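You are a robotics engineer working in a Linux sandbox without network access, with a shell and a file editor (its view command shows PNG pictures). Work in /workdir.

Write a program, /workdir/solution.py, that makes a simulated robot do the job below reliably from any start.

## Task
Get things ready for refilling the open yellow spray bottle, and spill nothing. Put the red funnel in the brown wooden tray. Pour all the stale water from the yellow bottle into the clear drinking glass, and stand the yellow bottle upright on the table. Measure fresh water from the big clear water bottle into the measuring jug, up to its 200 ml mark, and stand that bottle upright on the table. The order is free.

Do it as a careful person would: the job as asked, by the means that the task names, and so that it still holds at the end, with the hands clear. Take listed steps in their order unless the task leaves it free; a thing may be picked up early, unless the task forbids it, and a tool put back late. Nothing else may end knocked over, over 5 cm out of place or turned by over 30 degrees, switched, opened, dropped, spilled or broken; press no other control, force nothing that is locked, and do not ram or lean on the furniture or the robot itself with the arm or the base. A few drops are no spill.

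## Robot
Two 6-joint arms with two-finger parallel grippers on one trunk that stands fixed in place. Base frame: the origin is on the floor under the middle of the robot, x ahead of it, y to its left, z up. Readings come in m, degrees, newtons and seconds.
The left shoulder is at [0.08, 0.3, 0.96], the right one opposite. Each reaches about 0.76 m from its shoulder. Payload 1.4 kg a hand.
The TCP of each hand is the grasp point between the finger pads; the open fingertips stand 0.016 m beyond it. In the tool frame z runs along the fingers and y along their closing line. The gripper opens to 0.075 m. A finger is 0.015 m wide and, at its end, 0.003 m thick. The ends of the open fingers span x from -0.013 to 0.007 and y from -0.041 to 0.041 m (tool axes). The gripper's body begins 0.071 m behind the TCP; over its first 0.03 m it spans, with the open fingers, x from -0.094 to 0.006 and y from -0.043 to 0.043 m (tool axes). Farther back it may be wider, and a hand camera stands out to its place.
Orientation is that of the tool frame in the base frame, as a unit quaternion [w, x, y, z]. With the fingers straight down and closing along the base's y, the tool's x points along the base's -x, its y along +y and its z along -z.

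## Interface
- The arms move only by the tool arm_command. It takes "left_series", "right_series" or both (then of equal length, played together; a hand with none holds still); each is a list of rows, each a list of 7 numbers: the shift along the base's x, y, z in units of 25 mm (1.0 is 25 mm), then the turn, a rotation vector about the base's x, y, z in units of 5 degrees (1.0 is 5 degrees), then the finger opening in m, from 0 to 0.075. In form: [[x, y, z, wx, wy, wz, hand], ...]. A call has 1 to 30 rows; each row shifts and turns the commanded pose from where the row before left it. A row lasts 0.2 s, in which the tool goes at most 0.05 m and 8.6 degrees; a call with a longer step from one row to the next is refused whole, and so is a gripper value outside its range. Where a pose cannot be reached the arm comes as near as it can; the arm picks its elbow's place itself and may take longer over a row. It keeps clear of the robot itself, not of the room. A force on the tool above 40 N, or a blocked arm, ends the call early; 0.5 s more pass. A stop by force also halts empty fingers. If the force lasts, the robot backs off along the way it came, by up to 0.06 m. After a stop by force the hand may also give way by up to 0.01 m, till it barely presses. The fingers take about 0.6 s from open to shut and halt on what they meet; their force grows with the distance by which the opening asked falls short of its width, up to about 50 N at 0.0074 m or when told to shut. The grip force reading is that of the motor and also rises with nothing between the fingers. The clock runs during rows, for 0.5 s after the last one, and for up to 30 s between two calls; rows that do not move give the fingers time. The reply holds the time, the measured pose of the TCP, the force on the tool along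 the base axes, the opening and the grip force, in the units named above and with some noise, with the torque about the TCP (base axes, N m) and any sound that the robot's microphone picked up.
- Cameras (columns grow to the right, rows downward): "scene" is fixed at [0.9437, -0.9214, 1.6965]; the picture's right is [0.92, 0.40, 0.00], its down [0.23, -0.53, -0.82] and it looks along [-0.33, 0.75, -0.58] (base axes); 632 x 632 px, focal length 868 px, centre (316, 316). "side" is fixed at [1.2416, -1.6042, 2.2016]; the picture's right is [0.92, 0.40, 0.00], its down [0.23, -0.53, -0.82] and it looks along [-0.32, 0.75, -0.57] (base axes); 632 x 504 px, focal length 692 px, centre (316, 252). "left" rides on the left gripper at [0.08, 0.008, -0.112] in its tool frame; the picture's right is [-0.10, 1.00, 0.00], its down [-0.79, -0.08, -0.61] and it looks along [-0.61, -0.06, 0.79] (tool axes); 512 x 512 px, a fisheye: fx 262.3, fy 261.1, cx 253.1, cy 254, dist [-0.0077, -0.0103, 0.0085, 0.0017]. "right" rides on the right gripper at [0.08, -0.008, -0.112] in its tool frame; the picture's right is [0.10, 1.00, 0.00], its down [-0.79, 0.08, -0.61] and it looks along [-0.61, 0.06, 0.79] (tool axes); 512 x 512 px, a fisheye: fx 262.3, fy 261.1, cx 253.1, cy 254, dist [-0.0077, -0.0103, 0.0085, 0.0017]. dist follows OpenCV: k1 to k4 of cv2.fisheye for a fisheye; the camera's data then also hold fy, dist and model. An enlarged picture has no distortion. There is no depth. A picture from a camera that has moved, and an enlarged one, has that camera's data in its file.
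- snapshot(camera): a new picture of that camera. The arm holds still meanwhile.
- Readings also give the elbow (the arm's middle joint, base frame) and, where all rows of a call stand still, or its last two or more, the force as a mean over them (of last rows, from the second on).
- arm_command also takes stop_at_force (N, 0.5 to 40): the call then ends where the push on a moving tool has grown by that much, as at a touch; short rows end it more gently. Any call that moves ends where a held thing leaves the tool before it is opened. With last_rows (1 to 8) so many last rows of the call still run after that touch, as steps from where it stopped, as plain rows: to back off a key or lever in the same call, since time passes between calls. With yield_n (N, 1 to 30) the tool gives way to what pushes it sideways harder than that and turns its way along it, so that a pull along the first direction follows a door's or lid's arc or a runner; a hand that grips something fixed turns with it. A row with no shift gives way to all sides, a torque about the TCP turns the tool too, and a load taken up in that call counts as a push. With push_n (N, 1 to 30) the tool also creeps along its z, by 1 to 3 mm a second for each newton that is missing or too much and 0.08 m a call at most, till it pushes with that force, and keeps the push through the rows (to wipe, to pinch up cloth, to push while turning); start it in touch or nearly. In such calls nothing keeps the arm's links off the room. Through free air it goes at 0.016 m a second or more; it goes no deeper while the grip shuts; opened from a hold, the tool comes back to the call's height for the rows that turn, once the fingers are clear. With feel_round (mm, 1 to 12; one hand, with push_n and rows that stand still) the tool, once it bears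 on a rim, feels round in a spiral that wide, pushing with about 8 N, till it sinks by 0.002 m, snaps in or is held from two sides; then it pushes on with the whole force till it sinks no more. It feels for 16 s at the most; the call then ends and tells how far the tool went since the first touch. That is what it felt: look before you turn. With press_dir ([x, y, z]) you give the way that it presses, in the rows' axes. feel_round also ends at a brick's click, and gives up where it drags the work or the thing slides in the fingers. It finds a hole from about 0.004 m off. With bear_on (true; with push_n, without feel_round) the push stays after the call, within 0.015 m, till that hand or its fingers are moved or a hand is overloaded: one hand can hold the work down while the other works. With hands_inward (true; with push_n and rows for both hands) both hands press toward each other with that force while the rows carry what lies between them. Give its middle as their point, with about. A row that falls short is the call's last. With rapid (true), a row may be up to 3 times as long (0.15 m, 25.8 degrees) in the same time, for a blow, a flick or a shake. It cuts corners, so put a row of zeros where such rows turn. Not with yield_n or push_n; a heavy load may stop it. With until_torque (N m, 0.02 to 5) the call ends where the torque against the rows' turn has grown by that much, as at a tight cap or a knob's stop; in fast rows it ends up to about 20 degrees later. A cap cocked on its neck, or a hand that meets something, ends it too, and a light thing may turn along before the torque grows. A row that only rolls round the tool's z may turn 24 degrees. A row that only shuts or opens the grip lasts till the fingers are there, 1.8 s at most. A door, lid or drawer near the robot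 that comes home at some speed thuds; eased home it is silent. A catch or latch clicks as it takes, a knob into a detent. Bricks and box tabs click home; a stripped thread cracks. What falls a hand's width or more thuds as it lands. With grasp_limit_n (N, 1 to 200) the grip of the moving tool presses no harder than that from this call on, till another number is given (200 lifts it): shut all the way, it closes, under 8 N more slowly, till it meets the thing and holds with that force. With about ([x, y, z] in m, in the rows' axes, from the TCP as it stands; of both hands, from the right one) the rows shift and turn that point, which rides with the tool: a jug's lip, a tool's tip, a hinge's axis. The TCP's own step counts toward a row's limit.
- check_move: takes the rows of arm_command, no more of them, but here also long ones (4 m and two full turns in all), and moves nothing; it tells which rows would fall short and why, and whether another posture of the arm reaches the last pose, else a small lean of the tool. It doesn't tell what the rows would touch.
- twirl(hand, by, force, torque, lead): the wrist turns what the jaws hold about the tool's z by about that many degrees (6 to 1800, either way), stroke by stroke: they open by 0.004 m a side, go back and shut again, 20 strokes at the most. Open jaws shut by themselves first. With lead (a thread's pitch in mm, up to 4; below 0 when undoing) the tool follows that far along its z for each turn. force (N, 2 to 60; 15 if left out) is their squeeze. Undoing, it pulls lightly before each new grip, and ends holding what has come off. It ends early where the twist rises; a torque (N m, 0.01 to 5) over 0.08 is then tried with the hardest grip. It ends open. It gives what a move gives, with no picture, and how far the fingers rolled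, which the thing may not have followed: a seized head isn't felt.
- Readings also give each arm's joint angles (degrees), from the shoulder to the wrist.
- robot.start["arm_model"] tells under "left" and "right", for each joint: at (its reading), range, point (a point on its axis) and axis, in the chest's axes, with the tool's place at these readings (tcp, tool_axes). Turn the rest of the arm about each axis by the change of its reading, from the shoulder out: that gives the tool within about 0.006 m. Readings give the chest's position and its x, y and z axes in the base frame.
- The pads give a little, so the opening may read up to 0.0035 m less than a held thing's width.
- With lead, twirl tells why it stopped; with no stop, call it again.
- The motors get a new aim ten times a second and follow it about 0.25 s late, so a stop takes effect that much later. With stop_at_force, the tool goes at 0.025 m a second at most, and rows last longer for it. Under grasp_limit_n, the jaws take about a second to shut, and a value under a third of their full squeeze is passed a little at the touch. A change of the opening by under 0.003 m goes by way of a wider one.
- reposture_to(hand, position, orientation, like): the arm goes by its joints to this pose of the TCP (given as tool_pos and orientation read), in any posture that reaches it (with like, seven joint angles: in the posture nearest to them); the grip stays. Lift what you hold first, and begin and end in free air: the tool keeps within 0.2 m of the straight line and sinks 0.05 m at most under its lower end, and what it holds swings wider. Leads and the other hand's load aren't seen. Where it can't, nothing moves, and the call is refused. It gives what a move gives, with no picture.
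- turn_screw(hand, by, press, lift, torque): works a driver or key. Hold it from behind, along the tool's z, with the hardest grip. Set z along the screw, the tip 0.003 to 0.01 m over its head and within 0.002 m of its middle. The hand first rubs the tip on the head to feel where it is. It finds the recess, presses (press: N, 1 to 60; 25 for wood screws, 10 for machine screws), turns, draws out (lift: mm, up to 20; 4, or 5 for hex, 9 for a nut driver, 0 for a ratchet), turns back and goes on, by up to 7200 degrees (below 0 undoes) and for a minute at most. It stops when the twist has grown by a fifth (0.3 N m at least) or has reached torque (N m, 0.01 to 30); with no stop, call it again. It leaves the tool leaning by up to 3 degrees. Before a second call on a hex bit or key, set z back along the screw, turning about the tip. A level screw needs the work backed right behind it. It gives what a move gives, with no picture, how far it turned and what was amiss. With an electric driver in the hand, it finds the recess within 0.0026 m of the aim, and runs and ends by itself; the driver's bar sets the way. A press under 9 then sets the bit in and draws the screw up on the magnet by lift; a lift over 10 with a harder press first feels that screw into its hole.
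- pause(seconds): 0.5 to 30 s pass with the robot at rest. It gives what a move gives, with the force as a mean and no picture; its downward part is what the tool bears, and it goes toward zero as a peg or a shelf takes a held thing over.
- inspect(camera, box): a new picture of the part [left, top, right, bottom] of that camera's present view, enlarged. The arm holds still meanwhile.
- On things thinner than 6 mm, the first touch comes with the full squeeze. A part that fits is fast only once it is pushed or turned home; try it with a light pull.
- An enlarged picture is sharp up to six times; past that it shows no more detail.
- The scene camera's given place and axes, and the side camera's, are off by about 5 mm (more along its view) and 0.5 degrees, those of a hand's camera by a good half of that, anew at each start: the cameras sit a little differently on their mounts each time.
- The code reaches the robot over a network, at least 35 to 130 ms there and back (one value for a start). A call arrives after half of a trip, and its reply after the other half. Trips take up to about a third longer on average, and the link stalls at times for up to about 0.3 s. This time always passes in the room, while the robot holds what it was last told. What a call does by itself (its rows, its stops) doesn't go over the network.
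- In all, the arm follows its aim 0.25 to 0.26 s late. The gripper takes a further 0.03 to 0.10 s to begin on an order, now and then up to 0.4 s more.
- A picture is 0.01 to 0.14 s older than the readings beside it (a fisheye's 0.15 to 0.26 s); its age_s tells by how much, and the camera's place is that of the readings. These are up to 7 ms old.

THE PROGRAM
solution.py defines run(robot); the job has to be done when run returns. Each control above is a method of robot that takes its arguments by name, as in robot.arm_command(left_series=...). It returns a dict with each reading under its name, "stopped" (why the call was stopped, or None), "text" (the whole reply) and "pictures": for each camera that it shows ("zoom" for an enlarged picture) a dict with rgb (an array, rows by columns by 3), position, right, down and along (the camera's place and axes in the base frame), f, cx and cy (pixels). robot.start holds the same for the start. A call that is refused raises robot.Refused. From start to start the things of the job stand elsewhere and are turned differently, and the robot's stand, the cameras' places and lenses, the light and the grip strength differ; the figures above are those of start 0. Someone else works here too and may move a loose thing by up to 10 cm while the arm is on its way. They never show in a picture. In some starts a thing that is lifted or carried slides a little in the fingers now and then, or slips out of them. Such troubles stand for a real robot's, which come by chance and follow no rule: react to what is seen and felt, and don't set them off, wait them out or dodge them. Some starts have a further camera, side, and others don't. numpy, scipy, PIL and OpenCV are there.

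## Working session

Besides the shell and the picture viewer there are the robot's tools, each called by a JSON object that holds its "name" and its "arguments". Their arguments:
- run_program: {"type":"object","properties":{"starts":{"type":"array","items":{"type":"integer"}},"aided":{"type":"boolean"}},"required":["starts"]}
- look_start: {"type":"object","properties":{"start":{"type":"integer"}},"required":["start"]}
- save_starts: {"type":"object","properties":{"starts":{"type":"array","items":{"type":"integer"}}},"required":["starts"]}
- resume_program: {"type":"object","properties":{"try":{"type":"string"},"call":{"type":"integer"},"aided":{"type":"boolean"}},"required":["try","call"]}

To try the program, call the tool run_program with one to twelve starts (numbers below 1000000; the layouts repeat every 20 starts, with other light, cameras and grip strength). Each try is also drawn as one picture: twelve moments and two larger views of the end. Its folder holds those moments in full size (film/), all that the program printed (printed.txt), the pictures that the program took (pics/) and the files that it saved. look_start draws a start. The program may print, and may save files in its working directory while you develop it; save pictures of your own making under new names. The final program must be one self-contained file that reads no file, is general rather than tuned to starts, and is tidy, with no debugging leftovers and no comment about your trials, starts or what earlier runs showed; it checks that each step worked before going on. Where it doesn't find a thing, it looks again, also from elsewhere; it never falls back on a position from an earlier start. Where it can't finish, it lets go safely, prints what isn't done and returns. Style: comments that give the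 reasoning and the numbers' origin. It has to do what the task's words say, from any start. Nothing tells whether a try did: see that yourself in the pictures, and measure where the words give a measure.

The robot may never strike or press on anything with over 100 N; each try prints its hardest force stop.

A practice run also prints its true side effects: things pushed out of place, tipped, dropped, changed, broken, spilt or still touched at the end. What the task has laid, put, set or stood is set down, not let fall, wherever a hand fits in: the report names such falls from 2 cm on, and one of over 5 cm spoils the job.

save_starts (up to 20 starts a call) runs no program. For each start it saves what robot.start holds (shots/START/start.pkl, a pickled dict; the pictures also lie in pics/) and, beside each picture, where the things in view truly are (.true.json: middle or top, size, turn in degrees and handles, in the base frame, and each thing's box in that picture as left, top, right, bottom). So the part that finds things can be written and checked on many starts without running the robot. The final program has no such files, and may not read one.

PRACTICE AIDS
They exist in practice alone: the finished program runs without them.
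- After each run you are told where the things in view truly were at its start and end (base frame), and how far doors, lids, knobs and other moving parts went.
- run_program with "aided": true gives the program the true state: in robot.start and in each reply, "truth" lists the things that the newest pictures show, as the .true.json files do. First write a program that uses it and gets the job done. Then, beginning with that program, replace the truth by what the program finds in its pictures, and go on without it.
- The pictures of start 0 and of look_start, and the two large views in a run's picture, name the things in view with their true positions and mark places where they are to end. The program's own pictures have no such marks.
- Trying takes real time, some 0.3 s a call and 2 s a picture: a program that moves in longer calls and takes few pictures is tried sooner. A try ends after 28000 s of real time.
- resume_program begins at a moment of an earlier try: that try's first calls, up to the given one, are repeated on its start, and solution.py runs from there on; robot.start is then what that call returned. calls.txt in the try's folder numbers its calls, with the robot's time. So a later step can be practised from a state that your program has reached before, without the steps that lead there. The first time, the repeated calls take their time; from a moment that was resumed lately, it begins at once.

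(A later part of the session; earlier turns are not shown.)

```bash
cd /workdir; cat src/p8*.py
```

```text
# ---------------------------------------------------------------------------
# The job.
# ---------------------------------------------------------------------------

TASKS = {
    "funnel": "putting the funnel in the tray",
    "yellow bottle": "emptying the yellow bottle into the glass and standing it up",
    "big bottle": "measuring 200 ml into the jug and standing the big bottle up",
}
LEG = 0.22  # of a way, after which the things are looked at again
WANTED = millilitres(MARK)
# The big bottle is a third full: its water reaches the lip when it lies about level. From there each degree
# lets out 55 ml more (its 27 by 7.5 cm surface, tipped about the lip), over some seconds.
BRINK, ML_PER_DEGREE = rad(86), 55
FLOW = 10  # ml a second; the jug's level then rises by little more than a millimetre between two pictures
REACTION = 1.6  # s: a picture's age, half the time to the next one, tipping back, and the water's fall
DASH, DASH_PER_DEGREE = 15, 12  # ml: the most that a dash is to bring, and how much more a degree makes it


class Job:
    def __init__(self, robot):
        self.robot = robot
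        self.arms = {side: Arm(robot, side) for side in SIGN}
        self.room = Room()
        self.eyes = Eyes(robot, self.arms, self.room)
        self.homes = {}  # where each thing was picked up
        self.wetted, self.poured = set(), set()  # the bottles whose pouring has begun, and is complete
        self.stood = set()  # the things that were last set down by a hand, not dropped
        self.amount = 0  # ml in the jug
        self.mishaps = {side: [] for side in SIGN}  # the postures in which something went wrong

    # Getting about

    def rise(self, arm):
        """Go straight up out of the things, leaning the hand only as far as its wrist asks."""
        tool, leans = arm.tool, rad(np.arange(60))
        turns = turn(np.cross(heading(arm.posture[0]), UP) * leans[:, None]) @ tool.R
        path = []
        for z in np.arange(tool.p[2] + 0.02, 1.16, 0.02):
            options = arm.solve(Pose(np.tile([*tool.p[:2], z], (len(leans), 1)), turns))
            path.append(options[np.argmax(options[:, 3] < rad(82))])
        if path:
            arm.play(np.array(path))

    def way(self, arm, goal):
        self.room.arms = {side: each.balls() for side, each in self.arms.items()}
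        pour = POURS.get(arm.load and arm.load.name)
        most_tilt = max(pour.tilts[0], arm.held.tilt()) + rad(4) if pour else np.pi
        return route(self.room, arm, arm.posture, goal, max(arm.width, arm.opening), arm.load, most_tilt)

    def go(self, arm, *goals):
        """Travel to the first of these postures to which a way is free; returns its number.

        The things are looked at after each leg, and the hand's true pose is found before the last one.
        """
        for number, goal in enumerate(goals):
            path = self.way(arm, goal)
            if path is not None:
                break
        else:
            raise Trouble(f"no free way for the {arm.side} arm")
        stops = [q for a, b in zip(path, path[1:]) for q in np.linspace(a, b, int(travel(a, b) / LEG) + 2)[1:]]
        before = ([path[0]] + stops)[-2]
        tight = self.room.gap(arm, goal, arm.width, arm.load) < 0.05
        if tight and travel(before, goal) > 0.1:
            stops.insert(-1, goal + (before - goal) * 0.06 / travel(before, goal))
        arm.trim = arm.trim / 2
        for q in stops[:-1]:
            arm.step(q, pace=1 if arm.load is None else 0.7)
            unsure = arm.blur(goal) > 0.006 or tight and q is stops[-2]
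            self.eyes.review(*([arm.side] if unsure else []))
        arm.step(goal, pace=0.7)
        return number

    def dread(self, arm, path):
        """What speaks against a path: that it comes near postures in which something went wrong before."""
        return sum(0.3 * np.exp(-travel(path, q).min() / 0.05) for q in self.mishaps[arm.side])

    def choose(self, arm, ways, begin, haste=0.15):
        """Go to the best of these ways that can be reached, at its posture number begin; returns it."""
        ways = sorted(ways, key=lambda way: self.dread(arm, way.q) + haste * travel(arm.posture, way.q[begin]) - way.value)
        return ways[self.go(arm, *(way.q[begin] for way in ways[:4]))]

    def park(self, arm):
        if travel(arm.posture, PARK[arm.side]) > 0.08:
            self.go(arm, PARK[arm.side])

    def persist(self, action, *args):
        """Do something, and plan it anew whenever a thing turns out to have been moved."""
        for _ in range(5):
            try:
                return action(*args)
            except Moved as news:
                print(f"Planning anew: {news}.")
                self.find_missing()
        raise Trouble("the things do not stay in place")

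    def find_missing(self):
        """Look for things that are not where they were, also with a free hand from other places."""
        lookouts = [(arm, PARK[side] + rad(change) * [SIGN[side], 1, 1, 1, SIGN[side], SIGN[side]])
                    for change in ([0] * 6, [-40, 10, -10, 5, 0, -45], [25, 15, -20, 5, -5, -45])
                    for side, arm in self.arms.items() if arm.load is None]
        for arm, posture in lookouts:
            if not self.room.missing:
                return
            for q in (self.way(arm, posture) or [])[1:]:
                arm.glide(q, pace=0.7, rest=1)
            self.eyes.seek(self.eyes.look_round())

    # Taking and putting down

    def take(self, name):
        """Pick a thing up in a way that suits its use; returns the arm."""
        if self.room.missing & {name, POURS[name].into if name in POURS else "tray"}:
            raise Trouble("not all that it takes was found")
        ways = sorted(plans(self.room, self.arms, name), key=lambda plan: self.dread(plan.arm, plan.q) - plan.value)
        if not ways:
            raise Trouble(f"neither arm can take and use the {name}")
        ways = [plan for plan in ways if plan.arm is ways[0].arm][:4]
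        arm, grip = ways[0].arm, GRIPS[name]
        self.park(self.arms[OTHER[arm.side]])
        arm.opening = grip.opening
        plan = ways[self.go(arm, *(plan.q[3] for plan in ways))]
        thing = self.room.things[name]
        goal = plan.pose @ plan.load.inv()
        way = way_in(name, goal) * grip.standoff
        try:
            for share in (1, 0.5, 0):
                self.sight(arm, thing)
                if share < 1:
                    arm.settle(arm.reach(goal.shifted(-way * (share + 0.5))), 0.003)
                arm.slide(goal.shifted(-way * share))
            self.sight(arm, thing)
            arm.settle(arm.reach(goal), 0.002)
            arm.grip(0)
            if abs(arm.width - grip.width) > 0.009:
                raise Trouble(f"the fingers did not close on the {name}")
        except Trouble:
            arm.grip(grip.opening)
            arm.slide(goal.shifted(-way))
            raise
        arm.load, self.homes[name] = thing.at(arm.tool.inv() @ plan.pose), plan.pose
        arm.weight = grip.weight - (POURS[name].water if name in self.poured else 0)
        arm.firm = arm.width - grip.play
        del self.room.things[name]
        self.stood.discard(name)
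        try:
            arm.step(arm.reach(goal.shifted(UP * 0.02)), 0.3)
            arm.step(plan.q[-1])
        except Slid:
            self.persist(self.inspect_load, arm)
            self.release(arm, plan.pose)
            raise
        return arm

    def sight(self, arm, thing):
        """Find the hand's true pose, and make sure that the thing before it has stayed in place."""
        if not confirmed([self.eyes.look(arm.side)], thing):
            self.eyes.review()
        if arm.blur(arm.posture) > 0.005:
            raise Trouble(f"the {arm.side} hand's camera does not tell where it is")

    def inspect_load(self, arm):
        """Look over the things, the hand and what it holds with every camera; returns the views."""
        views = self.eyes.review(*self.eyes.fixed, *SIGN)
        self.eyes.locate_load(arm, views + self.eyes.close_ups(views, arm.held))
        return views

    def put(self, arm):
        """Set the held thing down where it belongs, or else on the table; if it slides, wherever is nearest."""
        name, room = arm.load.name, self.room
        self.park(self.arms[OTHER[arm.side]])
        room.arms = {side: each.balls() for side, each in self.arms.items()}
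        ways = tray_places(room, arm, arm.load) if name == "funnel" and "tray" not in room.missing else []
        if not ways or not arm.firm:
            ways += table_places(room, arm, arm.load, self.homes[name])
        place = self.choose(arm, ways, -1, haste=0.15 if arm.firm else 2).pose
        arm.firm = None  # from here on, down is the nearest way
        self.inspect_load(arm)
        self.release(arm, place)

    def release(self, arm, place):
        """Lower the load onto a place under it, open the fingers and draw them back the way they came."""
        name, grip = arm.load.name, GRIPS[arm.load.name]
        goal = place @ arm.load.inv()
        arm.slide(goal.shifted(UP * 0.02))
        arm.lower(goal)
        arm.weight, arm.trim = 0, np.zeros(6)
        arm.glide(arm.posture, 0.3, rest=1)  # hand the weight over, or the arm would spring up as it lets go
        thing, arm.load = arm.held, None
        self.room.things[name] = thing = thing.at(Pose(self.room.under(thing.p)))
        self.stood.add(name)
        arm.grip(grip.opening)
        goal = goal.shifted((thing.p - place.p) * [1, 1, 0])
        self.eyes.look(arm.side)
        arm.settle(arm.reach(goal), 0.003)
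        arm.slide(goal.shifted(-way_in(name, goal) * grip.standoff))
        views = [self.eyes.look(camera) for camera in [arm.side, *self.eyes.fixed]]
        fit([(view, thing) for view in views], {thing: standing_slack(thing, 0.01)}, 0.012)

    # Pouring

    def pour(self, arm):
        """Bring the bottle over its vessel with the other hand watching, pour, and tip it back."""
        name, watcher = arm.load.name, self.arms[OTHER[arm.side]]
        pour = POURS[name]
        vessel = self.room.things[pour.into]
        self.park(watcher)
        self.room.arms = {watcher.side: watcher.balls()}
        way = self.choose(arm, pours(self.room, arm, arm.load), 0)

        def lean(tilt):
            return arm.reach(pour_path(arm.load, vessel, *way.style, np.array([tilt])))[0]

        self.inspect_load(arm)
        pouring = [body(arm, q, arm.width, arm.load) for q in way.q]
        self.go(watcher, *watch_posts(self.room, watcher, vessel, pouring)[:4])
        try:
            for tilt in np.linspace(pour.tilts[0], BRINK - rad(3), 4):
                arm.step(lean(tilt), 0.4)
            views = [view for view in self.inspect_load(arm) if view.name != arm.side]
            if not confirmed(views + self.eyes.close_ups(views, vessel), vessel) and belief(views, vessel)[0] < LIKELY:
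                raise Trouble(f"the {vessel.name} can't be seen under the bottle")
            arm.settle(lean(BRINK - rad(2)), 0.003)
            gauge = Gauge(self.eyes, views, vessel, pouring[-2], name not in self.wetted)
            self.wetted.add(name)
            (self.empty if name == "yellow bottle" else self.measure)(arm, lean, gauge)
            self.poured.add(name)
            arm.weight -= pour.water
        finally:
            for tilt in pour.tilts[::-1]:
                if arm.load is not None and tilt < arm.held.tilt() - rad(3):
                    arm.glide(lean(tilt), 0.7)

    def empty(self, arm, lean, gauge):
        """Tip the bottle slowly till its shoulder slopes down, and wait till the glass fills no more."""
        most = POURS[arm.load.name].tilts[-1]
        for tilt in np.linspace(rad(91), most, 10):
            arm.step(lean(tilt), 0.2)
        level = None
        for _ in range(4):
            self.robot.pause(seconds=2)
            before, level = level, gauge.read(2)
            if None not in (before, level) and abs(level - before) < 0.001 and arm.held.tilt() > most - rad(6):
                return
        raise Trouble("the water was not seen to come to rest in the glass")

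    def measure(self, arm, lean, gauge):
        """Tip the bottle bit by bit till water shows in the jug, and add the rest in dashes.

        Waves blur the level, so after each dash it is read at rest, with the bottle tipped back.
        """
        tilt, aim = BRINK, None
        for _ in range(60):
            arm.glide(lean(tilt), 0.5 if aim is None else 1)
            if aim is None:
                self.robot.pause(seconds=1)  # the first 70 ml don't show, so they get time to run
            level = None
            if aim is not None or gauge.read(2) is not None:
                arm.glide(lean(tilt - rad(7)))
                self.robot.pause(seconds=3)
                level = gauge.read()
            if level is None:
                if aim is not None and self.amount > WANTED / 2:
                    raise Trouble("the water in the jug can't be seen any more")
                tilt, aim = tilt + rad(0.4), None
            else:
                gained, self.amount = millilitres(level) - self.amount, millilitres(level)
                if self.amount > WANTED - 3:
                    return
                # The wrist's friction can double a dash, and none can be taken back: so aim at half of what is missing.
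                aim, first = min((WANTED - self.amount) / 2, DASH), aim is None
                tilt += rad(-2 if first else np.clip((aim - gained) / DASH_PER_DEGREE + gained / ML_PER_DEGREE, -2, 0.5))
            if tilt > POURS[arm.load.name].tilts[-1]:
                break
        raise Trouble("the water in the jug stays under the mark")

    # The whole

    def prepare(self):
        for arm in self.arms.values():
            self.rise(arm)
        for side, arm in self.arms.items():
            arm.glide(PARK[side], rest=2)
        views = self.eyes.survey()
        self.eyes.seek(views)
        self.find_missing()
        if "tray" in self.room.things:
            self.eyes.map_table(views)

    def done(self, name):
        thing = self.room.things.get(name)
        if name not in self.stood or name in self.room.missing or thing.fallen:
            return False
        return name in self.poured if name in POURS else self.room.in_tray(thing.p)

    def holding(self):
        return [arm for arm in self.arms.values() if arm.load is not None]

    def do(self, name):
        for arm in self.holding():
            self.persist(self.put, arm)
        arm = self.persist(self.take, name)
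        self.persist(self.inspect_load, arm)
        if name in POURS and name not in self.poured:
            self.persist(self.pour, arm)
        self.persist(self.put, arm)

    def clear_hands(self):
        """Set down whatever is held, park both arms, and look how things stand."""
        for arm in self.holding():
            self.persist(self.put, arm)
        for arm in self.arms.values():
            self.persist(self.park, arm)
        self.find_missing()
        self.persist(self.eyes.review)

    def lose(self, arm, thing):
        """After a drop: the thing is somewhere below, perhaps between the fingers, so these back off."""
        grip, tool = GRIPS[thing.name], arm.tool
        back = arm.solve(tool.shifted(-way_in(thing.name, tool) * grip.standoff))
        free = self.room.gap(arm, back, grip.opening) > 0.01
        self.room.things[thing.name] = thing.at(Pose(self.room.under(thing.p)))
        self.room.missing.add(thing.name)
        self.room.dropped.add(thing.name)
        arm.trim = np.zeros(6)
        arm.grip(grip.opening)
        if free:
            arm.slide(arm.forward(back))

    def give_up(self, arm):
        """The last resort: stand the load right where it hangs, if the table is free there."""
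        held = arm.held
        place = Pose(self.room.under(held.p), about(2, np.arctan2(held.R[1, 0], held.R[0, 0])))
        if not np.isfinite(landings(self.room, arm, arm.load, place.p[None], place.R[None])[0]).any():
            raise Trouble(f"there is no place for the {held.name}, so it is safest in the hand")
        self.release(arm, place)

    def attempt(self, action, *args):
        """Do something, and tell whether it worked."""
        try:
            action(*args)
            return True
        except Dropped as trouble:
            print(f"Trouble: {trouble}.")
            self.attempt(self.lose, trouble.arm, trouble.thing)
        except Slid as trouble:
            print(f"Trouble: {trouble}.")
        except Exception as trouble:  # whatever it was, the hands still have to be cleared
            print(f"Trouble: {trouble}.")
            for side, arm in self.arms.items():
                self.mishaps[side].append(arm.posture)
        return False

    def work(self):
        """Go through what is left to do, several times if need be, and report."""
        for _ in range(5):
            for name in TASKS:
                if not self.done(name) and not self.attempt(self.do, name):
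                    self.attempt(self.clear_hands)
            self.attempt(self.clear_hands)
            if all(map(self.done, TASKS)):
                break
        for arm in self.holding():
            self.attempt(self.give_up, arm)
        for name, task in TASKS.items():
            print(f"{'Done' if self.done(name) else 'Not done'}: {task}.")
        print(f"The jug holds about {self.amount:.0f} ml.")


def run(robot):
    job = Job(robot)
    job.attempt(job.prepare)
    job.work()
```

```bash
cd /workdir; cat src/p6*.py src/p7*.py
```

```text
# ---------------------------------------------------------------------------
# Finding the things, and keeping track of them and of the hands.
# ---------------------------------------------------------------------------

BEAM = Thing("beam", (0, 0, 0))
LOOSE = ("funnel", "yellow bottle", "big bottle", "jug", "glass", "tray")
WORKSPACE = (0.55, 0.03, TABLE), (0.37, 0.55)  # middle and half size of what the arms can reach
COLOURED = ("funnel", "yellow bottle")
CAMERA_SLACK = [0.004] * 3 + [0.005] * 3  # of the room's cameras, from the task's figures
# Beliefs: an outline laid at random meets edges along a fifth to two fifths of its length.
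SURE, LIKELY, ABSENT = 0.6, 0.48, 0.36
# The stances that are searched. A fallen funnel rests on its rim and its spout, or leans on something.
UPRIGHT = [Pose((0, 0, 0))]
TURNED = [Pose((0, 0, 0), about(2, yaw)) for yaw in AZIMUTHS[:24]]
LYING = [Pose(UP * 0.04 * np.sin(tilt), about(2, yaw) @ about(1, tilt)) for yaw in AZIMUTHS[::2] for tilt in rad([90, 118])]


def standing_slack(thing, shift):
    """A thing on the table may shift and, where that shows, turn."""
    if thing.fallen:
        return [shift] * 3 + [20 * shift] * 3
    return [shift, shift, 0, 0, 0, 10 * shift * (thing.name in ("tray", "jug"))]


def coloured(views, thing):
    """How much of the funnel's inside looks red, or of the yellow bottle's yellow; None for other things."""
    if thing.name not in COLOURED:
        return None
    heights = np.linspace(0.005, 0.03, 6) if thing.name == "funnel" else np.linspace(0.03, 0.12, 8)
    points = thing.carry((UP * heights[:, None] + heading(rad([0, 90, 180, 270]))[:, None] * 0.012).reshape(-1, 3))
    total = count = 0
    for view in views:
        _, yellowness, redness = view.sample(points[None])[0].T
        good = (redness - 0.4) / 0.3 if thing.name == "funnel" else (yellowness - 3 * redness - 0.3) / 0.35
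        seen = view.sees(points, thing)
        total, count = total + np.clip(good, 0, 1) @ seen, count + seen.sum()
    return total / (count + 2)


def belief(views, thing):
    """How sure it is that the thing is in this pose (0 to 1), and how much of it the best view shows."""
    rating, share = agreement(views, thing)
    colour = coloured(views, thing)
    return (rating if colour is None else min((rating + colour) / 2, rating + 0.2)), share


def confirmed(views, thing):
    """Whether any view shows the thing plainly in this pose."""
    return any(sure > SURE and share > 0.35 for sure, share in (belief([view], thing) for view in views))


def hindrances(room, thing, arms):
    """The spheres that may hide a thing: those of these arms and of the other things."""
    return joined([*arms, *(other.balls() for other in room.standing() if other.name not in (thing.name, "tray"))])


def turn_jug(views, jug):
    """Turn the jug to where its spout and handle fit best."""
    options = [Thing("jug", jug.p, about(2, yaw)) for yaw in rad(np.arange(0, 360, 10))]
    return max(options, key=lambda option: agreement(views, option, 0.0015)[0])


class Eyes:
    def __init__(self, robot, arms, room):
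        self.robot, self.arms, self.room = robot, arms, room
        self.fixed = {name: camera_pose(picture) for name, picture in robot.start["pictures"].items() if name not in SIGN}

    def screens(self, camera):
        """What is opaque: the arms, but for the parts round a hand camera's own eye, and the coloured things."""
        screens = {}
        for side, arm in self.arms.items():
            centres, radii = arm.balls()
            k = np.r_[0:CAMERA.start, FINGERS] if side == camera else np.r_[0:FINGERS.stop]
            screens[side] = centres[k], radii[k]
        for thing in [*self.room.standing(), *(arm.held for arm in self.arms.values() if arm.load is not None)]:
            if thing.name in COLOURED:
                screens[thing.name] = thing.balls()
        return screens

    def look(self, name):
        picture = self.robot.snapshot(camera=name)["pictures"][name]
        if name in self.fixed:
            return View(name, picture, self.fixed[name], self.screens(name))
        arm = self.arms[name]
        view = View(name, picture, arm.tool @ arm.mount, self.screens(name))
        self.locate_hand(arm, view)
        return view

    def enlarge(self, view, centre, half):
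        """A new, enlarged picture of a place that the view shows, from the same camera."""
        square = np.array(list(itertools.product((-half, half), (-half, half), [0]))) @ view.camera.R.T
        corners, size = view.project(centre + square), view.channels.shape[1::-1]
        box = np.r_[np.maximum(corners.min(0), 0), np.minimum(corners.max(0), size)]
        picture = self.robot.inspect(camera=view.name, box=box.round().astype(int).tolist())["pictures"]["zoom"]
        return View(view.name, picture, view.camera, self.screens(view.name))

    def close_ups(self, views, thing):
        """Enlarged pictures of a thing from those of the room's cameras that see it."""
        middle, half = thing.p + thing.R[:, 2] * thing.shape.height / 2, max(0.55 * thing.shape.height, 0.11)
        return [self.enlarge(view, middle, half) for view in views
                if view.name in self.fixed and thing.name != "tray" and view.sees(middle, thing)]

    def locate_hand(self, arm, view):
        """Correct the arm's model by its camera's picture of the known things.

        If these are not near where the model has them, all that was learnt is put in doubt. The wider
        the search, the more things have to bear out what it finds.
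        """
        things, expected = [BEAM, *self.room.standing()], arm.tool @ arm.mount
        for doubt in (arm.doubt, arm.doubt + arm.first_doubt):
            slack, trials = arm.slack(arm.mount, arm.posture, doubt), []
            spread = deg(np.sqrt(np.trace(slack[3:, 3:]) / 3))
            for guess in [0.0, *(aims(view, things, slack) if spread > 0.3 else [])]:
                firmness = fit([(view, thing) for thing in things], {view.camera: slack}, 0.008, guess)
                ratings, shares = np.transpose([view.agreement(thing) for thing in things])
                trials.append(((ratings - ABSENT) @ shares, shares @ (ratings > LIKELY), copy.copy(view.camera), firmness))
                view.camera.put(expected)
            _, borne_out, camera, firmness = max(trials, key=lambda trial: trial[0])
            if borne_out > np.interp(spread, (0.7, 2), (0.25, 1.3)):
                arm.doubt = doubt
                arm.learn(camera, firmness)
                view.camera.put(camera)
                view.screens = self.screens(view.name)
                return
            if shares.sum() < 1.5:
                return

    def locate_load(self, arm, views):
        """Find how the held thing lies in the fingers; it may have slid down in them, or swung between their pads."""
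        expected, options = arm.held, []
        slid = [expected.shifted(-UP * way) for way in (0.012, 0.025, 0.04, 0.055)]
        swung = [arm.tool @ Pose((0, 0, 0), about(1, angle)) @ arm.load for angle in rad([5, -5, 10, -10, 16, -16, 24, -24])]
        for guess in [expected, *slid, *swung]:
            held = expected.at(guess)
            fit([(view, held) for view in views], {held: [0.005] * 3 + [0.05] * 3}, 0.01)
            options.append((belief(views, held)[0] - 0.05 * (guess is not expected), held))
        sure, held = max(options, key=lambda option: option[0])
        if sure > ABSENT:
            arm.load = held.at(arm.tool.inv() @ held)
        return sure

    def search(self, views, name, centre, half):
        """The best pose of a thing within a rectangle, with its belief."""
        best, best_belief = None, 0
        others = [thing for thing in self.room.things.values() if thing.name not in (name, "tray")]
        may_lie = name == "funnel" and name in self.room.dropped
        for stances in [TURNED if name == "tray" else UPRIGHT] + [LYING] * may_lie:
            for thing in candidates(views, name, centre, half, stances, 5):
                if name == "jug":
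                    thing = turn_jug(views, thing)
                if name == "funnel":
                    thing.p[2] += self.room.under(thing.p)[2] - centre[2]
                fit([(view, thing) for view in views], {thing: standing_slack(thing, 0.01)}, 0.008)
                taken = name != "tray" and any(norm((other.p - thing.p)[:2]) < 0.06 for other in others)
                sure, share = belief(views, thing)
                if not taken and share > 0.25 and sure > best_belief + 0.05 * thing.fallen:
                    best, best_belief = thing, sure
            if best_belief > SURE + 0.1:
                break
        return best, best_belief

    def enter(self, views, thing):
        """Take a thing that was just found into the room, as exactly as close-ups tell."""
        views = views + self.close_ups(views, thing)
        if thing.name == "jug":
            thing = turn_jug(views, thing)
        fit([(view, thing) for view in views], {thing: standing_slack(thing, 0.005)}, 0.004)
        self.room.things[thing.name] = thing

    def absent(self, views, thing):
        """Whether the views show a thing's place without it; the clear plastic things blur what is behind them."""
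        veils = hindrances(self.room, thing, [arm.held.balls() for arm in self.arms.values() if arm.load is not None])
        views = [view for view in views if in_sight(view.camera.p, thing.contour(view.camera.p)[0], *veils).mean() > 0.7]
        sure, share = belief(views, thing) if views else (0, 0)
        return sure < ABSENT and share > 0.5

    def changes(self, views, things):
        """The new pose, by name, of each of these things that has moved; None for one that is gone."""
        changes = {}
        for thing in things:
            centre = self.room.under(thing.p) if thing.name == "funnel" else thing.p
            found, sure = self.search(views, thing.name, centre, (0.13, 0.13))
            if sure > max(LIKELY, belief(views, thing)[0] + 0.1) and norm(found.p - thing.p) > 0.005:
                changes[thing.name] = found
            elif self.absent(views, thing):
                changes[thing.name] = None
        return changes

    def look_round(self):
        return [self.look(name) for name in [*self.fixed, *SIGN]]

    def review(self, *cameras):
        """Check that the things stand where they did, through these cameras and as many more as it takes."""
        views = [self.look(name) for name in cameras]
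        spare = [name for name in [*self.fixed, *SIGN] if name not in cameras]
        doubtful = self.room.standing()
        while True:
            doubtful = [thing for thing in doubtful if not confirmed(views, thing)]
            if not doubtful or not spare:
                break
            views.append(self.look(spare.pop(0)))
        changes = self.changes(views, doubtful)
        if changes:  # a thing that was seen on the move has to be measured again at rest
            self.robot.pause(seconds=1.5)
            views = self.look_round()
            changes = self.changes(views, doubtful)
        for name, found in changes.items():
            if found is None:
                self.room.missing.add(name)
            else:
                self.enter(views, found)
        if changes:
            raise Moved(f"the {' and the '.join(changes)} did not stay in place")
        return views

    def survey(self):
        """Calibrate the cameras and find the things; both arms are parked."""
        views = [self.look(name) for name in self.fixed]
        for view in views:
            guess = aims(view, [BEAM], np.diag(np.square(CAMERA_SLACK)))[0]
            fit([(view, BEAM)], {view.camera: CAMERA_SLACK}, 0.005, guess)
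        for name in LOOSE:
            found, sure = self.search(views, name, *WORKSPACE)
            if sure > LIKELY:
                self.room.things[name] = found
        things = list(self.room.things.values())
        pairs = [(view, thing) for view in views for thing in [BEAM, *things]]
        pairs += [(closer, thing) for thing in things for closer in self.close_ups(views, thing)]
        if "jug" in self.room.things:
            jug = self.room.things["jug"]
            jug.put(turn_jug([view for view, thing in pairs if thing is jug], jug))
        fit(pairs, {**{view.camera: CAMERA_SLACK for view in views},
                    **{thing: standing_slack(thing, 0.005) for thing in things}}, 0.004)
        for arm in self.arms.values():
            own = View(arm.side, self.robot.snapshot(camera=arm.side)["pictures"][arm.side], arm.mount, {})
            fit([(own, Thing("fingers", (0, 0, 0)))], {arm.mount: [0.003] * 6}, 0.005)
            views.append(View(arm.side, own.lens, arm.tool @ arm.mount, self.screens(arm.side)))
            self.locate_hand(arm, views[-1])
        for thing in things:  # what the other cameras don't bear out was a mistake
            if belief(views, thing)[0] < LIKELY:
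                del self.room.things[thing.name]
        self.room.missing = set(LOOSE) - set(self.room.things)
        return views

    def seek(self, views):
        """Search the whole table for the things that are missing."""
        for name in sorted(self.room.missing, key=LOOSE.index):
            found, sure = self.search(views, name, *WORKSPACE)
            if sure > LIKELY:
                self.enter(views, found)
                self.room.missing.remove(name)

    def map_table(self, views):
        """Mark the wall, and as clutter the patches that differ in hue from the table in every view."""
        tray = self.room.things["tray"]
        back = tray.R[:, 1] * np.sign(tray.R[0, 1])
        self.room.wall = back, back @ tray.p + 0.19
        cells = np.dstack([*(MAP_CORNER[:, None, None] + (np.indices(MAP_SIZE) + 0.5) * CELL), np.full(MAP_SIZE, TABLE + 0.01)])
        centres, radii = joined([thing.balls() for thing in self.room.things.values() if thing is not tray])
        bare = from_box((cells - tray.p) @ tray.R, (0, 0, 0), (0.16, 0.11, 1)) > 0.06
        odd, shown = bare.copy(), np.zeros(MAP_SIZE, int)
        for view in views:
            seen = bare & view.sees(cells) & in_sight(view.camera.p, cells, centres, radii + 0.02)
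            near = seen & (norm(cells - tray.p + 0.25 * back, axis=-1) < 0.3)
            if near.any():
                hue = view.sample(cells)[..., 1:]
                odd &= ~seen | (norm(hue - np.median(hue[near], 0), axis=-1) > 0.22)
                shown += seen
        odd = cv2.morphologyEx(np.uint8(odd & (shown > 0)), cv2.MORPH_OPEN, np.ones((3, 3)))
        _, patches, stats, _ = cv2.connectedComponentsWithStats(odd)
        clutter = (patches > 0) & (stats[patches, cv2.CC_STAT_AREA] < 400)  # a larger patch is the floor
        self.room.open_table = np.minimum(cv2.distanceTransform(np.uint8(~clutter), cv2.DIST_L2, 5) * CELL, 1)


# ---------------------------------------------------------------------------
# Reading a level: the waterline is a circle on the inner wall, at the same height all round.
# ---------------------------------------------------------------------------

WALL = 0.0024  # thickness of the jug's and the glass's walls, and of the jug's floor
MARK = 0.0294  # height of the jug's 200 ml mark
# The levels that are tried; lower down, the ring of the foot gets in the way.
LEVELS = {"jug": np.arange(0.012, 0.055, 0.0002), "glass": np.arange(0.016, 0.07, 0.0002)}


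def millilitres(level):
    return 1e6 * np.pi * (SHAPES["jug"].radius((level + WALL) / 2) - WALL) ** 2 * (level - WALL)


def waterline(vessel, eye, levels):
    """Points on the inner wall at each level: the side nearer the eye, then the far side."""
    toward = np.arctan2(*(eye - vessel.p)[1::-1])
    spokes, levels = heading(toward + rad(np.r_[-64:65:2, 116:245:2])), np.reshape(levels, (-1, 1, 1))
    return vessel.p + spokes * (vessel.shape.radius(levels) - WALL) + UP * levels, spokes


def outlook(eye, vessel, screens):
    """How well a level can be read from there: the share in sight, less from steep above."""
    dip = np.arcsin(unit(eye - vessel.p)[2])
    return in_sight(eye, waterline(vessel, eye, MARK)[0][0], *screens).mean() * np.interp(dip, rad([45, 72]), (1, 0))


def watch_posts(room, watcher, vessel, pouring):
    """Postures from which the idle hand sees the vessel while the other pours, best first."""
    azimuth, dip, away, roll = combinations(AZIMUTHS[::2], rad([28, 36, 44]), (0.3, 0.38, 0.46), rad([-50, 0, 50]))
    R = pointing(azimuth, dip + rad(6)) @ about(2, roll)
    eyes = vessel.p + UP * MARK - pointing(azimuth, dip)[..., 2] * away[:, None]
    q = np.vstack([watcher.posture, watcher.solve(Pose(eyes - R @ watcher.mount.p, R))])
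    room = room.copy()
    room.arms = {OTHER[watcher.side]: joined(pouring)}
    q = q[(room.gap(watcher, q) > 0.045) & (leeway(q) > rad(6)) | (np.arange(len(q)) == 0)]
    screens, value = hindrances(room, vessel, pouring[-2:]), []
    for posture in q:
        camera = watcher.forward(posture) @ watcher.mount
        centres, radii = body(watcher, posture)
        own = centres[np.r_[0:CAMERA.start, FINGERS]], radii[np.r_[0:CAMERA.start, FINGERS]]
        framed = unit(vessel.p - camera.p) @ camera.R[:, 2] > 0.6
        value.append(framed * outlook(camera.p, vessel, joined([screens, own])) - 0.5 * travel(posture, watcher.posture))
    return q[np.argsort(value)[::-1]]


class Gauge:
    """Reads the level in a vessel through the cameras that see it best; none of them may move."""

    def __init__(self, eyes, views, vessel, pouring, empty):
        self.eyes, self.vessel, self.levels = eyes, vessel, LEVELS[vessel.name]
        self.screens = hindrances(eyes.room, vessel, [pouring])
        rated = [(outlook(view.camera.p, vessel, joined([*view.screens.values(), self.screens])), view)
                 for view in views if view.frames(vessel.p)]
        rated.sort(key=lambda pair: -pair[0])
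        self.views = [view for rating, view in rated if rating > 0.2]
        if not self.views:
            raise Trouble(f"no camera sees into the {vessel.name}")
        # Whatever looks like a waterline in the empty vessel is none.
        self.blanks = [np.maximum(self.evidence(view), 0) if empty else 0 for view in self.views]

    def evidence(self, view):
        """For each level, how clearly a new picture shows a waterline there; chance gives about 1.

        Above the line the picture is yellower; it is darker on the near wall and brighter on the far one.
        """
        vessel = self.vessel
        closer = self.eyes.enlarge(view, vessel.p + UP * 0.45 * vessel.shape.height, 0.7 * vessel.shape.height)
        closer.camera = Pose(view.camera.p, view.camera.R)
        fit([(closer, vessel)], {closer.camera: [0.003] * 3 + [0.01] * 3}, 0.004)
        if closer.agreement(vessel)[0] < ABSENT / 2:
            raise Moved(f"the {vessel.name} is gone from under the bottle")
        points, spokes = waterline(vessel, closer.camera.p, self.levels)
        across = facing(points, np.cross(UP, spokes), closer.camera.p, UP) * max(0.0007, 1.5 * closer.pixel(vessel.p))
        brighter, yellower, redder = np.moveaxis(closer.sample(points + across) - closer.sample(points - across), -1, 0)
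        votes = np.tanh((np.repeat([-1, 1], len(spokes) // 2) * brighter + yellower) / 0.05)
        seen = closer.sees(points[len(points) // 2]) & in_sight(closer.camera.p, points[len(points) // 2], *self.screens)
        return (votes * seen * (np.abs(redder) < 0.1)).sum(1) / np.sqrt(seen.sum() + 1)  # the scale is printed in red

    def read(self, cameras=4):
        """The level, or None if no waterline shows."""
        used = [self.evidence(view) - blank for view, blank in zip(self.views[:cameras], self.blanks)]
        total = np.sum(used, 0) / np.sqrt(len(used))
        best = total.argmax()
        weight = np.maximum(total - 0.6 * total[best], 0) * (np.abs(self.levels - self.levels[best]) < 0.003)
        return weight @ self.levels / weight.sum() if total[best] > 2.3 else None
```

```bash
cd /workdir; cat dev/rec.py dev/lv.sh dev/ck1.py dev/ed.py; cat dev/fake2.py; grep -n stream dev/*.py dev/*.sh | head -20
```

```text
# ---- development harness: records every call ----
import pickle, time as _time, traceback as _tb
np.set_printoptions(precision=1, suppress=True, linewidth=250)
class Rec:
    def __init__(s, robot):
        s.robot, s.start, s.Refused, s.n, s.tag, s.t, s.job = robot, robot.start, robot.Refused, -1, '', 0, None
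        if 'exp' not in globals() and int(robot.start['pictures']['scene']['rgb'].sum()) % 2: s.start = dict(s.start, pictures={k: p for k, p in s.start['pictures'].items() if k != 'side'})
        s.truth, s.f, s.logf = {}, open('rec.pkl', 'wb'), open('log.txt', 'w')
        s.keep('start', {}, robot.start)
    def log(s, *a): print(s.n, '%.0fs' % s.t, *a, file=s.logf, flush=True)
    def keep(s, name, kw, r):
        r2 = dict(r); r2['pictures'] = {k: dict(p, rgb=cv2.imencode('.png', p['rgb'], [cv2.IMWRITE_PNG_COMPRESSION, 1])[1]) for k, p in r.get('pictures', {}).items()}
        s.n += 1; s.t = r.get('time', s.t); s.last = r
        pickle.dump(dict(name=name, kw=kw, reply=r2, tag=s.tag, state=s.job and s.state()), s.f); s.f.flush()
        s.truth.update({t['name']: t for t in r.get('truth', [])})
        if r.get('stopped'): s.log('STOPPED', r['stopped'])
        for k in r:
            if 'sound' in k or 'heard' in k: s.log('SOUND', k, r[k])
    def state(s):
        j = s.job
        return dict(arms={h: dict(read=a.posture, errors=a.errors, doubt=a.doubt, trim=a.trim, weight=a.weight, firm=a.firm, told=a.told, width=a.width, opening=a.opening, mount=(a.mount.p, a.mount.R), load=a.load and (a.load.name, a.load.p, a.load.R)) for h, a in j.arms.items()},
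                    things={n: (t.p, t.R) for n, t in j.room.things.items() if t is not None}, fixed={n: (c.p, c.R) for n, c in j.eyes.fixed.items()},
                    homes={n: (t.p, t.R) for n, t in j.homes.items()}, wetted=sorted(j.wetted), poured=sorted(j.poured), missing=sorted(j.room.missing), stood=sorted(j.stood))
    def __getattr__(s, name):
        def call(**kw):
            r = getattr(s.robot, name)(**kw); s.keep(name, kw, r); return r
        return call
TRUE = {'funnel': 'funnel', 'yellow bottle': 'yellow spray bottle', 'glass': 'tumbler', 'jug': 'measuring jug', 'big bottle': 'big water bottle', 'tray': 'tray'}
def true_pose(R, name):
    t = R.truth.get(TRUE[name])
    if t is None: return None
    c = np.array(t.get('centre', t.get('top'))); M = about(2, rad(t['yaw']))
    return Pose(np.array([c[0], c[1], t.get('foot_top_z', [.75])[0]]) - M[:, 0] * {'jug': .0135, 'funnel': .0055}.get(name, 0), M)
def instrument(R):
    def wrap(cls, name, before=None, after=None):
        f = getattr(cls, name)
        def g(self, *a, **k):
            b = before(self, *a) if before else None
            try: r = f(self, *a, **k)
            except Exception as e:
                if not hasattr(e, 'seen'): e.seen = 1; R.log('!!', name, e, '' if isinstance(e, Trouble) else _tb.format_exc())
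                raise
            if after: after(self, r, b, *a)
            return r
        setattr(cls, name, g)
    def stage(name):
        def b(self, *a):
            x = a[0] if a else ''; R.tag = name + ' ' + (x if isinstance(x, str) else (x.side[0] + ' ' + (x.load.name[:3] if x.load else ''))); R.log('==', R.tag, 'wall %.0f' % (_time.time() - T0))
        return b
    def errs(self, *a): R.log('   err', {n[:3]: ((t.p - true_pose(R, n).p) * 1000).round(0).astype(int).tolist() for n, t in self.room.things.items() if true_pose(R, n)}, self.room.missing or '')
    init = Job.__init__
    def init2(self, robot): init(self, robot); R.job = self
    Job.__init__ = init2
    wrap(Job, 'prepare', stage('prepare'), errs); wrap(Job, 'put', stage('put'), errs)
    wrap(Job, 'take', stage('take'), lambda s, arm, b, n: R.log('   taken', arm.side, arm.width, R.last[arm.side + '_gripper_force'], 'tilt %.1f' % deg(arm.held.tilt())))
    for n in ('pour', 'clear_hands', 'empty', 'stream'): wrap(Job, n, stage(n))
    wrap(Job, 'measure', None, lambda s, *a: R.log('   amount %.0f' % s.amount))
    wrap(Job, 'way', None, lambda s, p, b, arm, goal: R.log('   way', arm.side[0], p and len(p), 'goal', deg(goal).round().astype(int), 'gap %.0f' % (1000 * s.room.gap(arm, goal, arm.width, arm.load))))
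    def hand(s, r, b, arm, view):
        d = b[0].inv() @ arm.tool
        if True:
            R.log('     hand', arm.side[0], 'ok' if arm.errors is not b[1] else 'NO', 'blur %.0f>%.0f' % (b[2] * 1000, arm.blur(arm.posture) * 1000), deg(arm.errors[3:6]), 'd %.1f %.1f' % (norm(d.p) * 1000, deg(norm(rotvec(d.R)))), ' '.join('%s%.2f/%.1f' % (t.name[:1], *view.agreement(t)) for t in s.room.things.values() if view.agreement(t)[1] > .2))
    wrap(Eyes, 'locate_hand', lambda s, arm, v: (arm.tool, arm.errors, arm.blur(arm.posture)), hand)
    wrap(Eyes, 'locate_load', lambda s, arm, v: arm.held, lambda s, r, b, arm, v: R.log('     load %.2f' % r, 'd', (arm.held.p + arm.held.R[:, 2] * GRIPS[b.name].height - b.p - b.R[:, 2] * GRIPS[b.name].height) * 1000, 'tilt %.1f > %.1f' % (deg(b.tilt()), deg(arm.held.tilt())), 'w', arm.width))
    wrap(Eyes, 'search', None, lambda s, r, b, views, name, c, h: R.log('     search', name[:3], len(views), 'old %.2f/%.1f' % belief(views, s.room.things[name]) if name in s.room.things else '', 'new %.2f' % r[1], r[0] and ((r[0].p - c) * 1000).round()))
    def lag(s, r, b, *a):
        d = deg(norm(Chain(s.side).forward(s.posture).step_to(Chain(s.side).forward(s.told))[3:]))
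        if s.load is not None and abs(s.width - b) > .001: R.log('     WIDTH', b, s.width)
    wrap(Arm, 'by_joints', None, lambda s, r, b, *a: r or R.log('   REFUSED')); wrap(Arm, 'arrive', lambda s, *a: s.width, lag); wrap(Arm, 'regain', lambda s, *a: R.log('   regain')); wrap(Job, 'do'); wrap(Job, 'clear_hands')
    wrap(Eyes, 'review'); wrap(Arm, 'reach')
    wrap(Arm, 'lower', None, lambda s, r, b, goal: R.log('     lowered: foot %.1f' % ((s.held.p[2] - TABLE) * 1000), 'tilt %.1f' % deg(s.held.tilt())))
    wrap(Gauge, '__init__', None, lambda s, *a: R.log('   gauge', [v.name for v in s.views]))
    def rd(s, r, b, *a):
        arm = next((x for x in R.job.arms.values() if x.load), None)
        R.log('     level', r and '%.1f mm %.0f ml' % (r * 1000, millilitres(r)), 'tilt %.1f' % deg(arm.held.tilt()) if arm else '')
    wrap(Gauge, 'read', None, rd)
_run, T0 = run, _time.time()
def run(robot):
    R = Rec(robot); instrument(R)
    try: (exp if 'exp' in globals() else _run)(R)
    except Exception: _tb.print_exc()
    R.log('end', 'wall %.0f' % (_time.time() - T0), 'cpu %.0f' % _time.process_time())
#!/bin/bash
# lv.sh RUN: the levels read while measuring
cd /workdir/runs; for r in "$@"; do echo "--- $r"; grep -E "STOPPED|SOUND|!!|REFUSED" $r/log.txt | cut -c1-170 | head -6; awk '/== stream/{f=1} /== put/{f=0} f' $r/log.txt | grep -E "level|amount" | grep -v None | sed -E 's/ +level//; s/^[0-9]+ //; s/[0-9.]+ mm //; s/ ml tilt /@/' | tr '\n' ';' | cut -c1-900; echo; done
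from rl import *
import sys
ims=[]
for run in sys.argv[1:]:
    L=load(run); I=[i for i in pics(L,name='inspect') if L[i]['tag'].startswith('stream')]
    last={}
    for i in I[-4:]: last[L[i]['kw']['camera']]=i
    hand=[c for c in last if c in SIGN]; i=last[hand[0]] if hand else I[-1]
    v=view_of(L,i); jug=things_of(L,i)['jug']
    fit([(v,jug)],{v.camera:[.003]*3+[.01]*3},.004)
    # rectify: a virtual upright camera at the same eye
    eye=v.camera.p; c=jug.p+UP*.04; z=unit(c-eye); x=unit(np.cross(z,UP)); y=np.cross(z,x)
    gx,gy=np.meshgrid(np.linspace(-.065,.065,480),np.linspace(-.05,.06,400))
    u=v.project(c+gx[...,None]*x+gy[...,None]*y).astype(np.float32)
    im=cv2.remap(v.lens['rgb'],u[...,0],u[...,1],cv2.INTER_CUBIC).astype(float)
    lo,hi=np.percentile(im,(1,99.5)); im=np.clip((im-lo)/(hi-lo)*255,0,255).astype(np.uint8)
    P=waterline(jug,eye,MARK)[0][0][[0,8,24,40,56,64]]; d=P-eye; d=d/(d@z)[:,None]*norm(c-eye)
    for a,b in zip(d@x,d@y): cv2.circle(im,(int((a+.065)/.13*479),int((b+.05)/.11*399)),2,(0,255,0),-1)
    ims.append(label(im,run+' '+L[i]['kw']['camera']))
save('a.png',grid(ims,4 if len(ims)>6 else 3))
def sub(path, pairs):
    s=open('/workdir/'+path).read()
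    for a,b in pairs:
        assert s.count(a)==1,(path,a,s.count(a))
        s=s.replace(a,b)
    open('/workdir/'+path,'w').write(s)
def between(path,a,b,new):
    s=open('/workdir/'+path).read(); assert s.count(a)==1,(path,a,s.count(a)); i=s.index(a); j=s.index(b,i) if b else len(s); open('/workdir/'+path,'w').write(s[:i]+new+s[j:])
# dry run on a kinematic stand-in with start pictures only
import sys,importlib.util,os; from lib import *
class Fake:
    class Refused(Exception): pass
    def __init__(s,n):
        s.start=start(n); s.start['truth']=list(truth(n).values()); s.pose={h:forward(h,read_joints(s.start,h)) for h in SIGN}; s.t=0; s.calls=0; s.w={h:.075 for h in SIGN}
    def reply(s):
        r=dict(s.start); r['time']=round(s.t,1)
        for h in SIGN:
            q=deg(solve(h,s.pose[h])); g=-SIGN[h]; r[h+'_joint angles']=[g*q[0],q[1],0,q[2],q[3],90+g*q[4],g*q[5]]; r[h+'_gripper_width']=s.w[h]
        return r
    def arm_command(s,**k):
        s.calls+=1; s.t+=.5
        for h in SIGN:
            assert len(k.get(h+'_series',[]))<=30
            for row in k.get(h+'_series',[]):
                assert norm(row[:3])<=2 and norm(row[3:6])*5<=8.6,row
                s.pose[h].nudge(np.r_[np.array(row[:3])*.025,rad(row[3:6])*5]); s.t+=.2
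                if row[6]>0: s.w[h]=row[6]
                elif s.w[h] in (.075,.05): z=s.pose[h].p[2]; s.w[h]=.0146 if z<.82 else .06 if z<.9 else .065
        r=s.reply(); r['pictures']={}; return r
    def reposture_to(s,hand,position,orientation,like):
        s.calls+=1; s.t+=.8; s.pose[hand]=Pose(position,Rotation.from_quat(np.roll(orientation,-1)).as_matrix()); r=s.reply(); r['pictures']={}; return r
    def snapshot(s,camera): r=s.reply(); r['pictures']={camera:s.start['pictures'][camera]}; return r
    def inspect(s,camera,box): return {'pictures':{'zoom':s.start['pictures'][camera]}}
if __name__=='__main__':
    os.chdir('/tmp'); sp=importlib.util.spec_from_file_location('sol','/workdir/solution.py'); m=importlib.util.module_from_spec(sp); sp.loader.exec_module(m)
    m.Eyes.locate_hand=lambda *a:None; m.Arm.blur=lambda *a:.001; m.Eyes.locate_load=lambda *a:1.; m.confirmed=lambda *a:True
    f=Fake(int(sys.argv[1])); f.v=0
    def read(s,n=4): f.v+=.002; return min(.012+f.v,.0295)
    m.Gauge.read=read; m.Gauge.evidence=lambda s,v:0*s.levels
    def survey(s):
        s.room.things={n:m.Thing(n,t.p,t.R) for n,t in true_things(truth(int(sys.argv[1]))).items()}; return [s.look(c) for c in s.fixed]
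    m.Eyes.survey=survey; m.fit=lambda *a:None
    m.Arm.lower=lambda s,goal:s.glide(s.reach(goal))
    Fake.pause=lambda s,seconds:dict(s.reply(),pictures={})
    m.run(f); print(f.t,f.calls)
dev/ck1.py:5:    L=load(run); I=[i for i in pics(L,name='inspect') if L[i]['tag'].startswith('stream')]
dev/ck2.py:5:    L=load(run); I=[i for i in pics(L,name='inspect') if L[i]['tag'].startswith('stream')]
dev/e6.py:3:        """Pour most of the water in a stream and the rest in dashes. Waves blur the level, so it is read at rest."""
dev/e6.py:4:        tilt, aim = self.stream(arm, lean, gauge) - rad(1.5), None
dev/e6.py:20:    def stream(self, arm, lean, gauge):
dev/e6.py:21:        """Tip the bottle bit by bit till a thin stream runs, and keep it up till near the mark; returns the tilt."""
dev/e6.py:50:sub('dev/rec.py',[("'empty', 'trickle')","'empty', 'stream')")])
dev/lg2.py:6:    if c['name']=='reposture_to' and c['tag'].startswith(('stream','trickle')):
dev/rec.py:58:    for n in ('pour', 'clear_hands', 'empty', 'stream'): wrap(Job, n, stage(n))
dev/lv.sh:3:cd /workdir/runs; for r in "$@"; do echo "--- $r"; grep -E "STOPPED|SOUND|!!|REFUSED" $r/log.txt | cut -c1-170 | head -6; awk '/== stream/{f=1} /== put/{f=0} f' $r/log.txt | grep -E "level|amount" | grep -v None | sed -E 's/ +level//; s/^[0-9]+ //; s/[0-9.]+ mm //; s/ ml tilt /@/' | tr '\n' ';' | cut -c1-900; echo; done
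```

```bash
cd /workdir; diff bak_src_1700/p8_job.py src/p8_job.py; cd runs; ../dev/lv.sh 024_start57 024_start59 024_start53 023_start41 023_start44; cat ../dev/tw2.py
```

```text
251,267c251
<         """Pour most of the water in a stream and the rest in dashes. Waves blur the level, so it is read at rest."""
<         tilt, aim = self.stream(arm, lean, gauge) - rad(2), None
<         for _ in range(30):
<             arm.glide(lean(tilt - rad(6)))
<             self.robot.pause(seconds=3)
<             level = gauge.read()
<             if level is None:
<                 raise Trouble("no water is seen in the jug")
<             gained, self.amount = millilitres(level) - self.amount, millilitres(level)
<             if self.amount > WANTED - 3:
<                 return
<             # The wrist's friction can double a dash, and none can be taken back: so aim at half of what is missing.
<             aim, first = min((WANTED - self.amount) / 2, DASH), aim is None
<             if not first:
<                 tilt += rad(np.clip((aim - gained) / DASH_PER_DEGREE + gained / ML_PER_DEGREE, -1, 0.5))
<             arm.glide(lean(min(tilt, POURS[arm.load.name].tilts[-1])))
<         raise Trouble("the water in the jug stays under the mark")
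---
>         """Tip the bottle bit by bit till water shows in the jug, and add the rest in dashes.
269,274c253,258
<     def stream(self, arm, lean, gauge):
<         """Tip the bottle bit by bit till a thin stream runs, and keep it up till near the mark; returns the tilt."""
<         tilt, readings, misses = BRINK, [], 0
<         while tilt < POURS[arm.load.name].tilts[-1] and misses < 3:
<             arm.glide(lean(tilt), 0.5)
<             if not readings:
---
>         Waves blur the level, so after each dash it is read at rest, with the bottle tipped back.
>         """
>         tilt, aim = BRINK, None
>         for _ in range(60):
>             arm.glide(lean(tilt), 0.5 if aim is None else 1)
>             if aim is None:
276c260,264
<             level = gauge.read(2)
---
>             level = None
>             if aim is not None or gauge.read(2) is not None:
>                 arm.glide(lean(tilt - rad(7)))
>                 self.robot.pause(seconds=3)
>                 level = gauge.read()
278,284c266,276
<                 misses += bool(readings)
<                 tilt += rad(0.4) * (not readings)
<                 continue
<             readings, misses = readings[-3:] + [(arm.time, millilitres(level))], 0
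<             times, amounts = np.array(readings).T
<             flow, amount = np.polyfit(times - arm.time, amounts, 1) if len(readings) > 2 else (0, amounts[-1])
<             if amount + flow * REACTION > WANTED - 3 * DASH:  # the soft wrist may add a gush at any time
---
>                 if aim is not None and self.amount > WANTED / 2:
>                     raise Trouble("the water in the jug can't be seen any more")
>                 tilt, aim = tilt + rad(0.4), None
>             else:
>                 gained, self.amount = millilitres(level) - self.amount, millilitres(level)
>                 if self.amount > WANTED - 3:
>                     return
>                 # The wrist's friction can double a dash, and none can be taken back: so aim at half of what is missing.
>                 aim, first = min((WANTED - self.amount) / 2, DASH), aim is None
>                 tilt += rad(-2 if first else np.clip((aim - gained) / DASH_PER_DEGREE + gained / ML_PER_DEGREE, -2, 0.5))
>             if tilt > POURS[arm.load.name].tilts[-1]:
286,287c278
<             tilt += rad(0.3) * (flow < FLOW)
<         return tilt
---
>         raise Trouble("the water in the jug stays under the mark")
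--- 024_start57
325s 89@91.3;326s 77@92.8;327s 107@94.2;328s 136@94.4;328s 158@96.4;333s 208@91.8;333s    amount 208;

--- 024_start59
351s 84@92.2;352s 97@93.3;353s 113@94.5;354s 156@94.7;358s 175@89.2;364s 214@90.9;364s    amount 214;

--- 024_start53

--- 023_start41
322s 86@92.8;323s 97@92.9;324s 101@93.4;325s 116@94.2;326s 143@94.2;331s 155@87.5;336s 158@87.3;342s 164@88.1;347s 172@88.6;353s 182@89.2;358s 193@89.4;364s 198@88.5;364s    amount 198;

--- 023_start44

from rl import *
import sys,time
for run in sys.argv[1:]:
    L=load(run); lines=open(f'/workdir/runs/{run}/log.txt').read().split('\n')
    for k,l in enumerate(lines):
        if '== p' in l and 'big' in l:
            w=next(x for x in lines[k+1:] if ' way '+l.split()[4] in x); i=int(w.split()[0]); h='left' if l.split()[4]=='l' else 'right'
            goal=rad(np.array(w.split('[')[1].split(']')[0].split(),float)); ch,q=chain_of(L,i+1,h); st=L[i+1]['state']; ld=Thing(*st['arms'][h]['load'])
            room=Room(); room.things=things_of(L,i+1); tray=room.things['tray']; b=tray.R[:,1]*np.sign(tray.R[0,1]); room.wall=b,b@tray.p+.19
            room.arms={OTHER[h]:body(*chain_of(L,i+1,OTHER[h]))}; out=[]; e=twist(ch.forward(np.array([q,goal])),ld).max()
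            for mt in (max(.2,e+.03),1):
                t=time.process_time(); p=route(room,ch,q,goal,.065,ld,rad(59.5),mt)
                if p is None: out.append('None %.0fs'%(time.process_time()-t)); continue
                Q=np.vstack([np.linspace(a,b,20) for a,b in zip(p,p[1:])]); out.append('n%d len %.2f gap %.0f tw %.2f %.0fs'%(len(p),sum(travel(a,b) for a,b in zip(p,p[1:])),1000*np.median(room.gap(ch,Q,.065,ld)),twist(ch.forward(Q),ld).max(),time.process_time()-t))
            if not out[0].startswith('n2'): print(run[-2:],l.split()[3],'ends %.2f'%e,out)grep: 024_start53/log.txt: No such file or directory
awk: fatal: cannot open file `024_start53/log.txt' for reading: No such file or directory
grep: 023_start44/log.txt: No such file or directory
awk: fatal: cannot open file `023_start44/log.txt' for reading: No such file or directory
```

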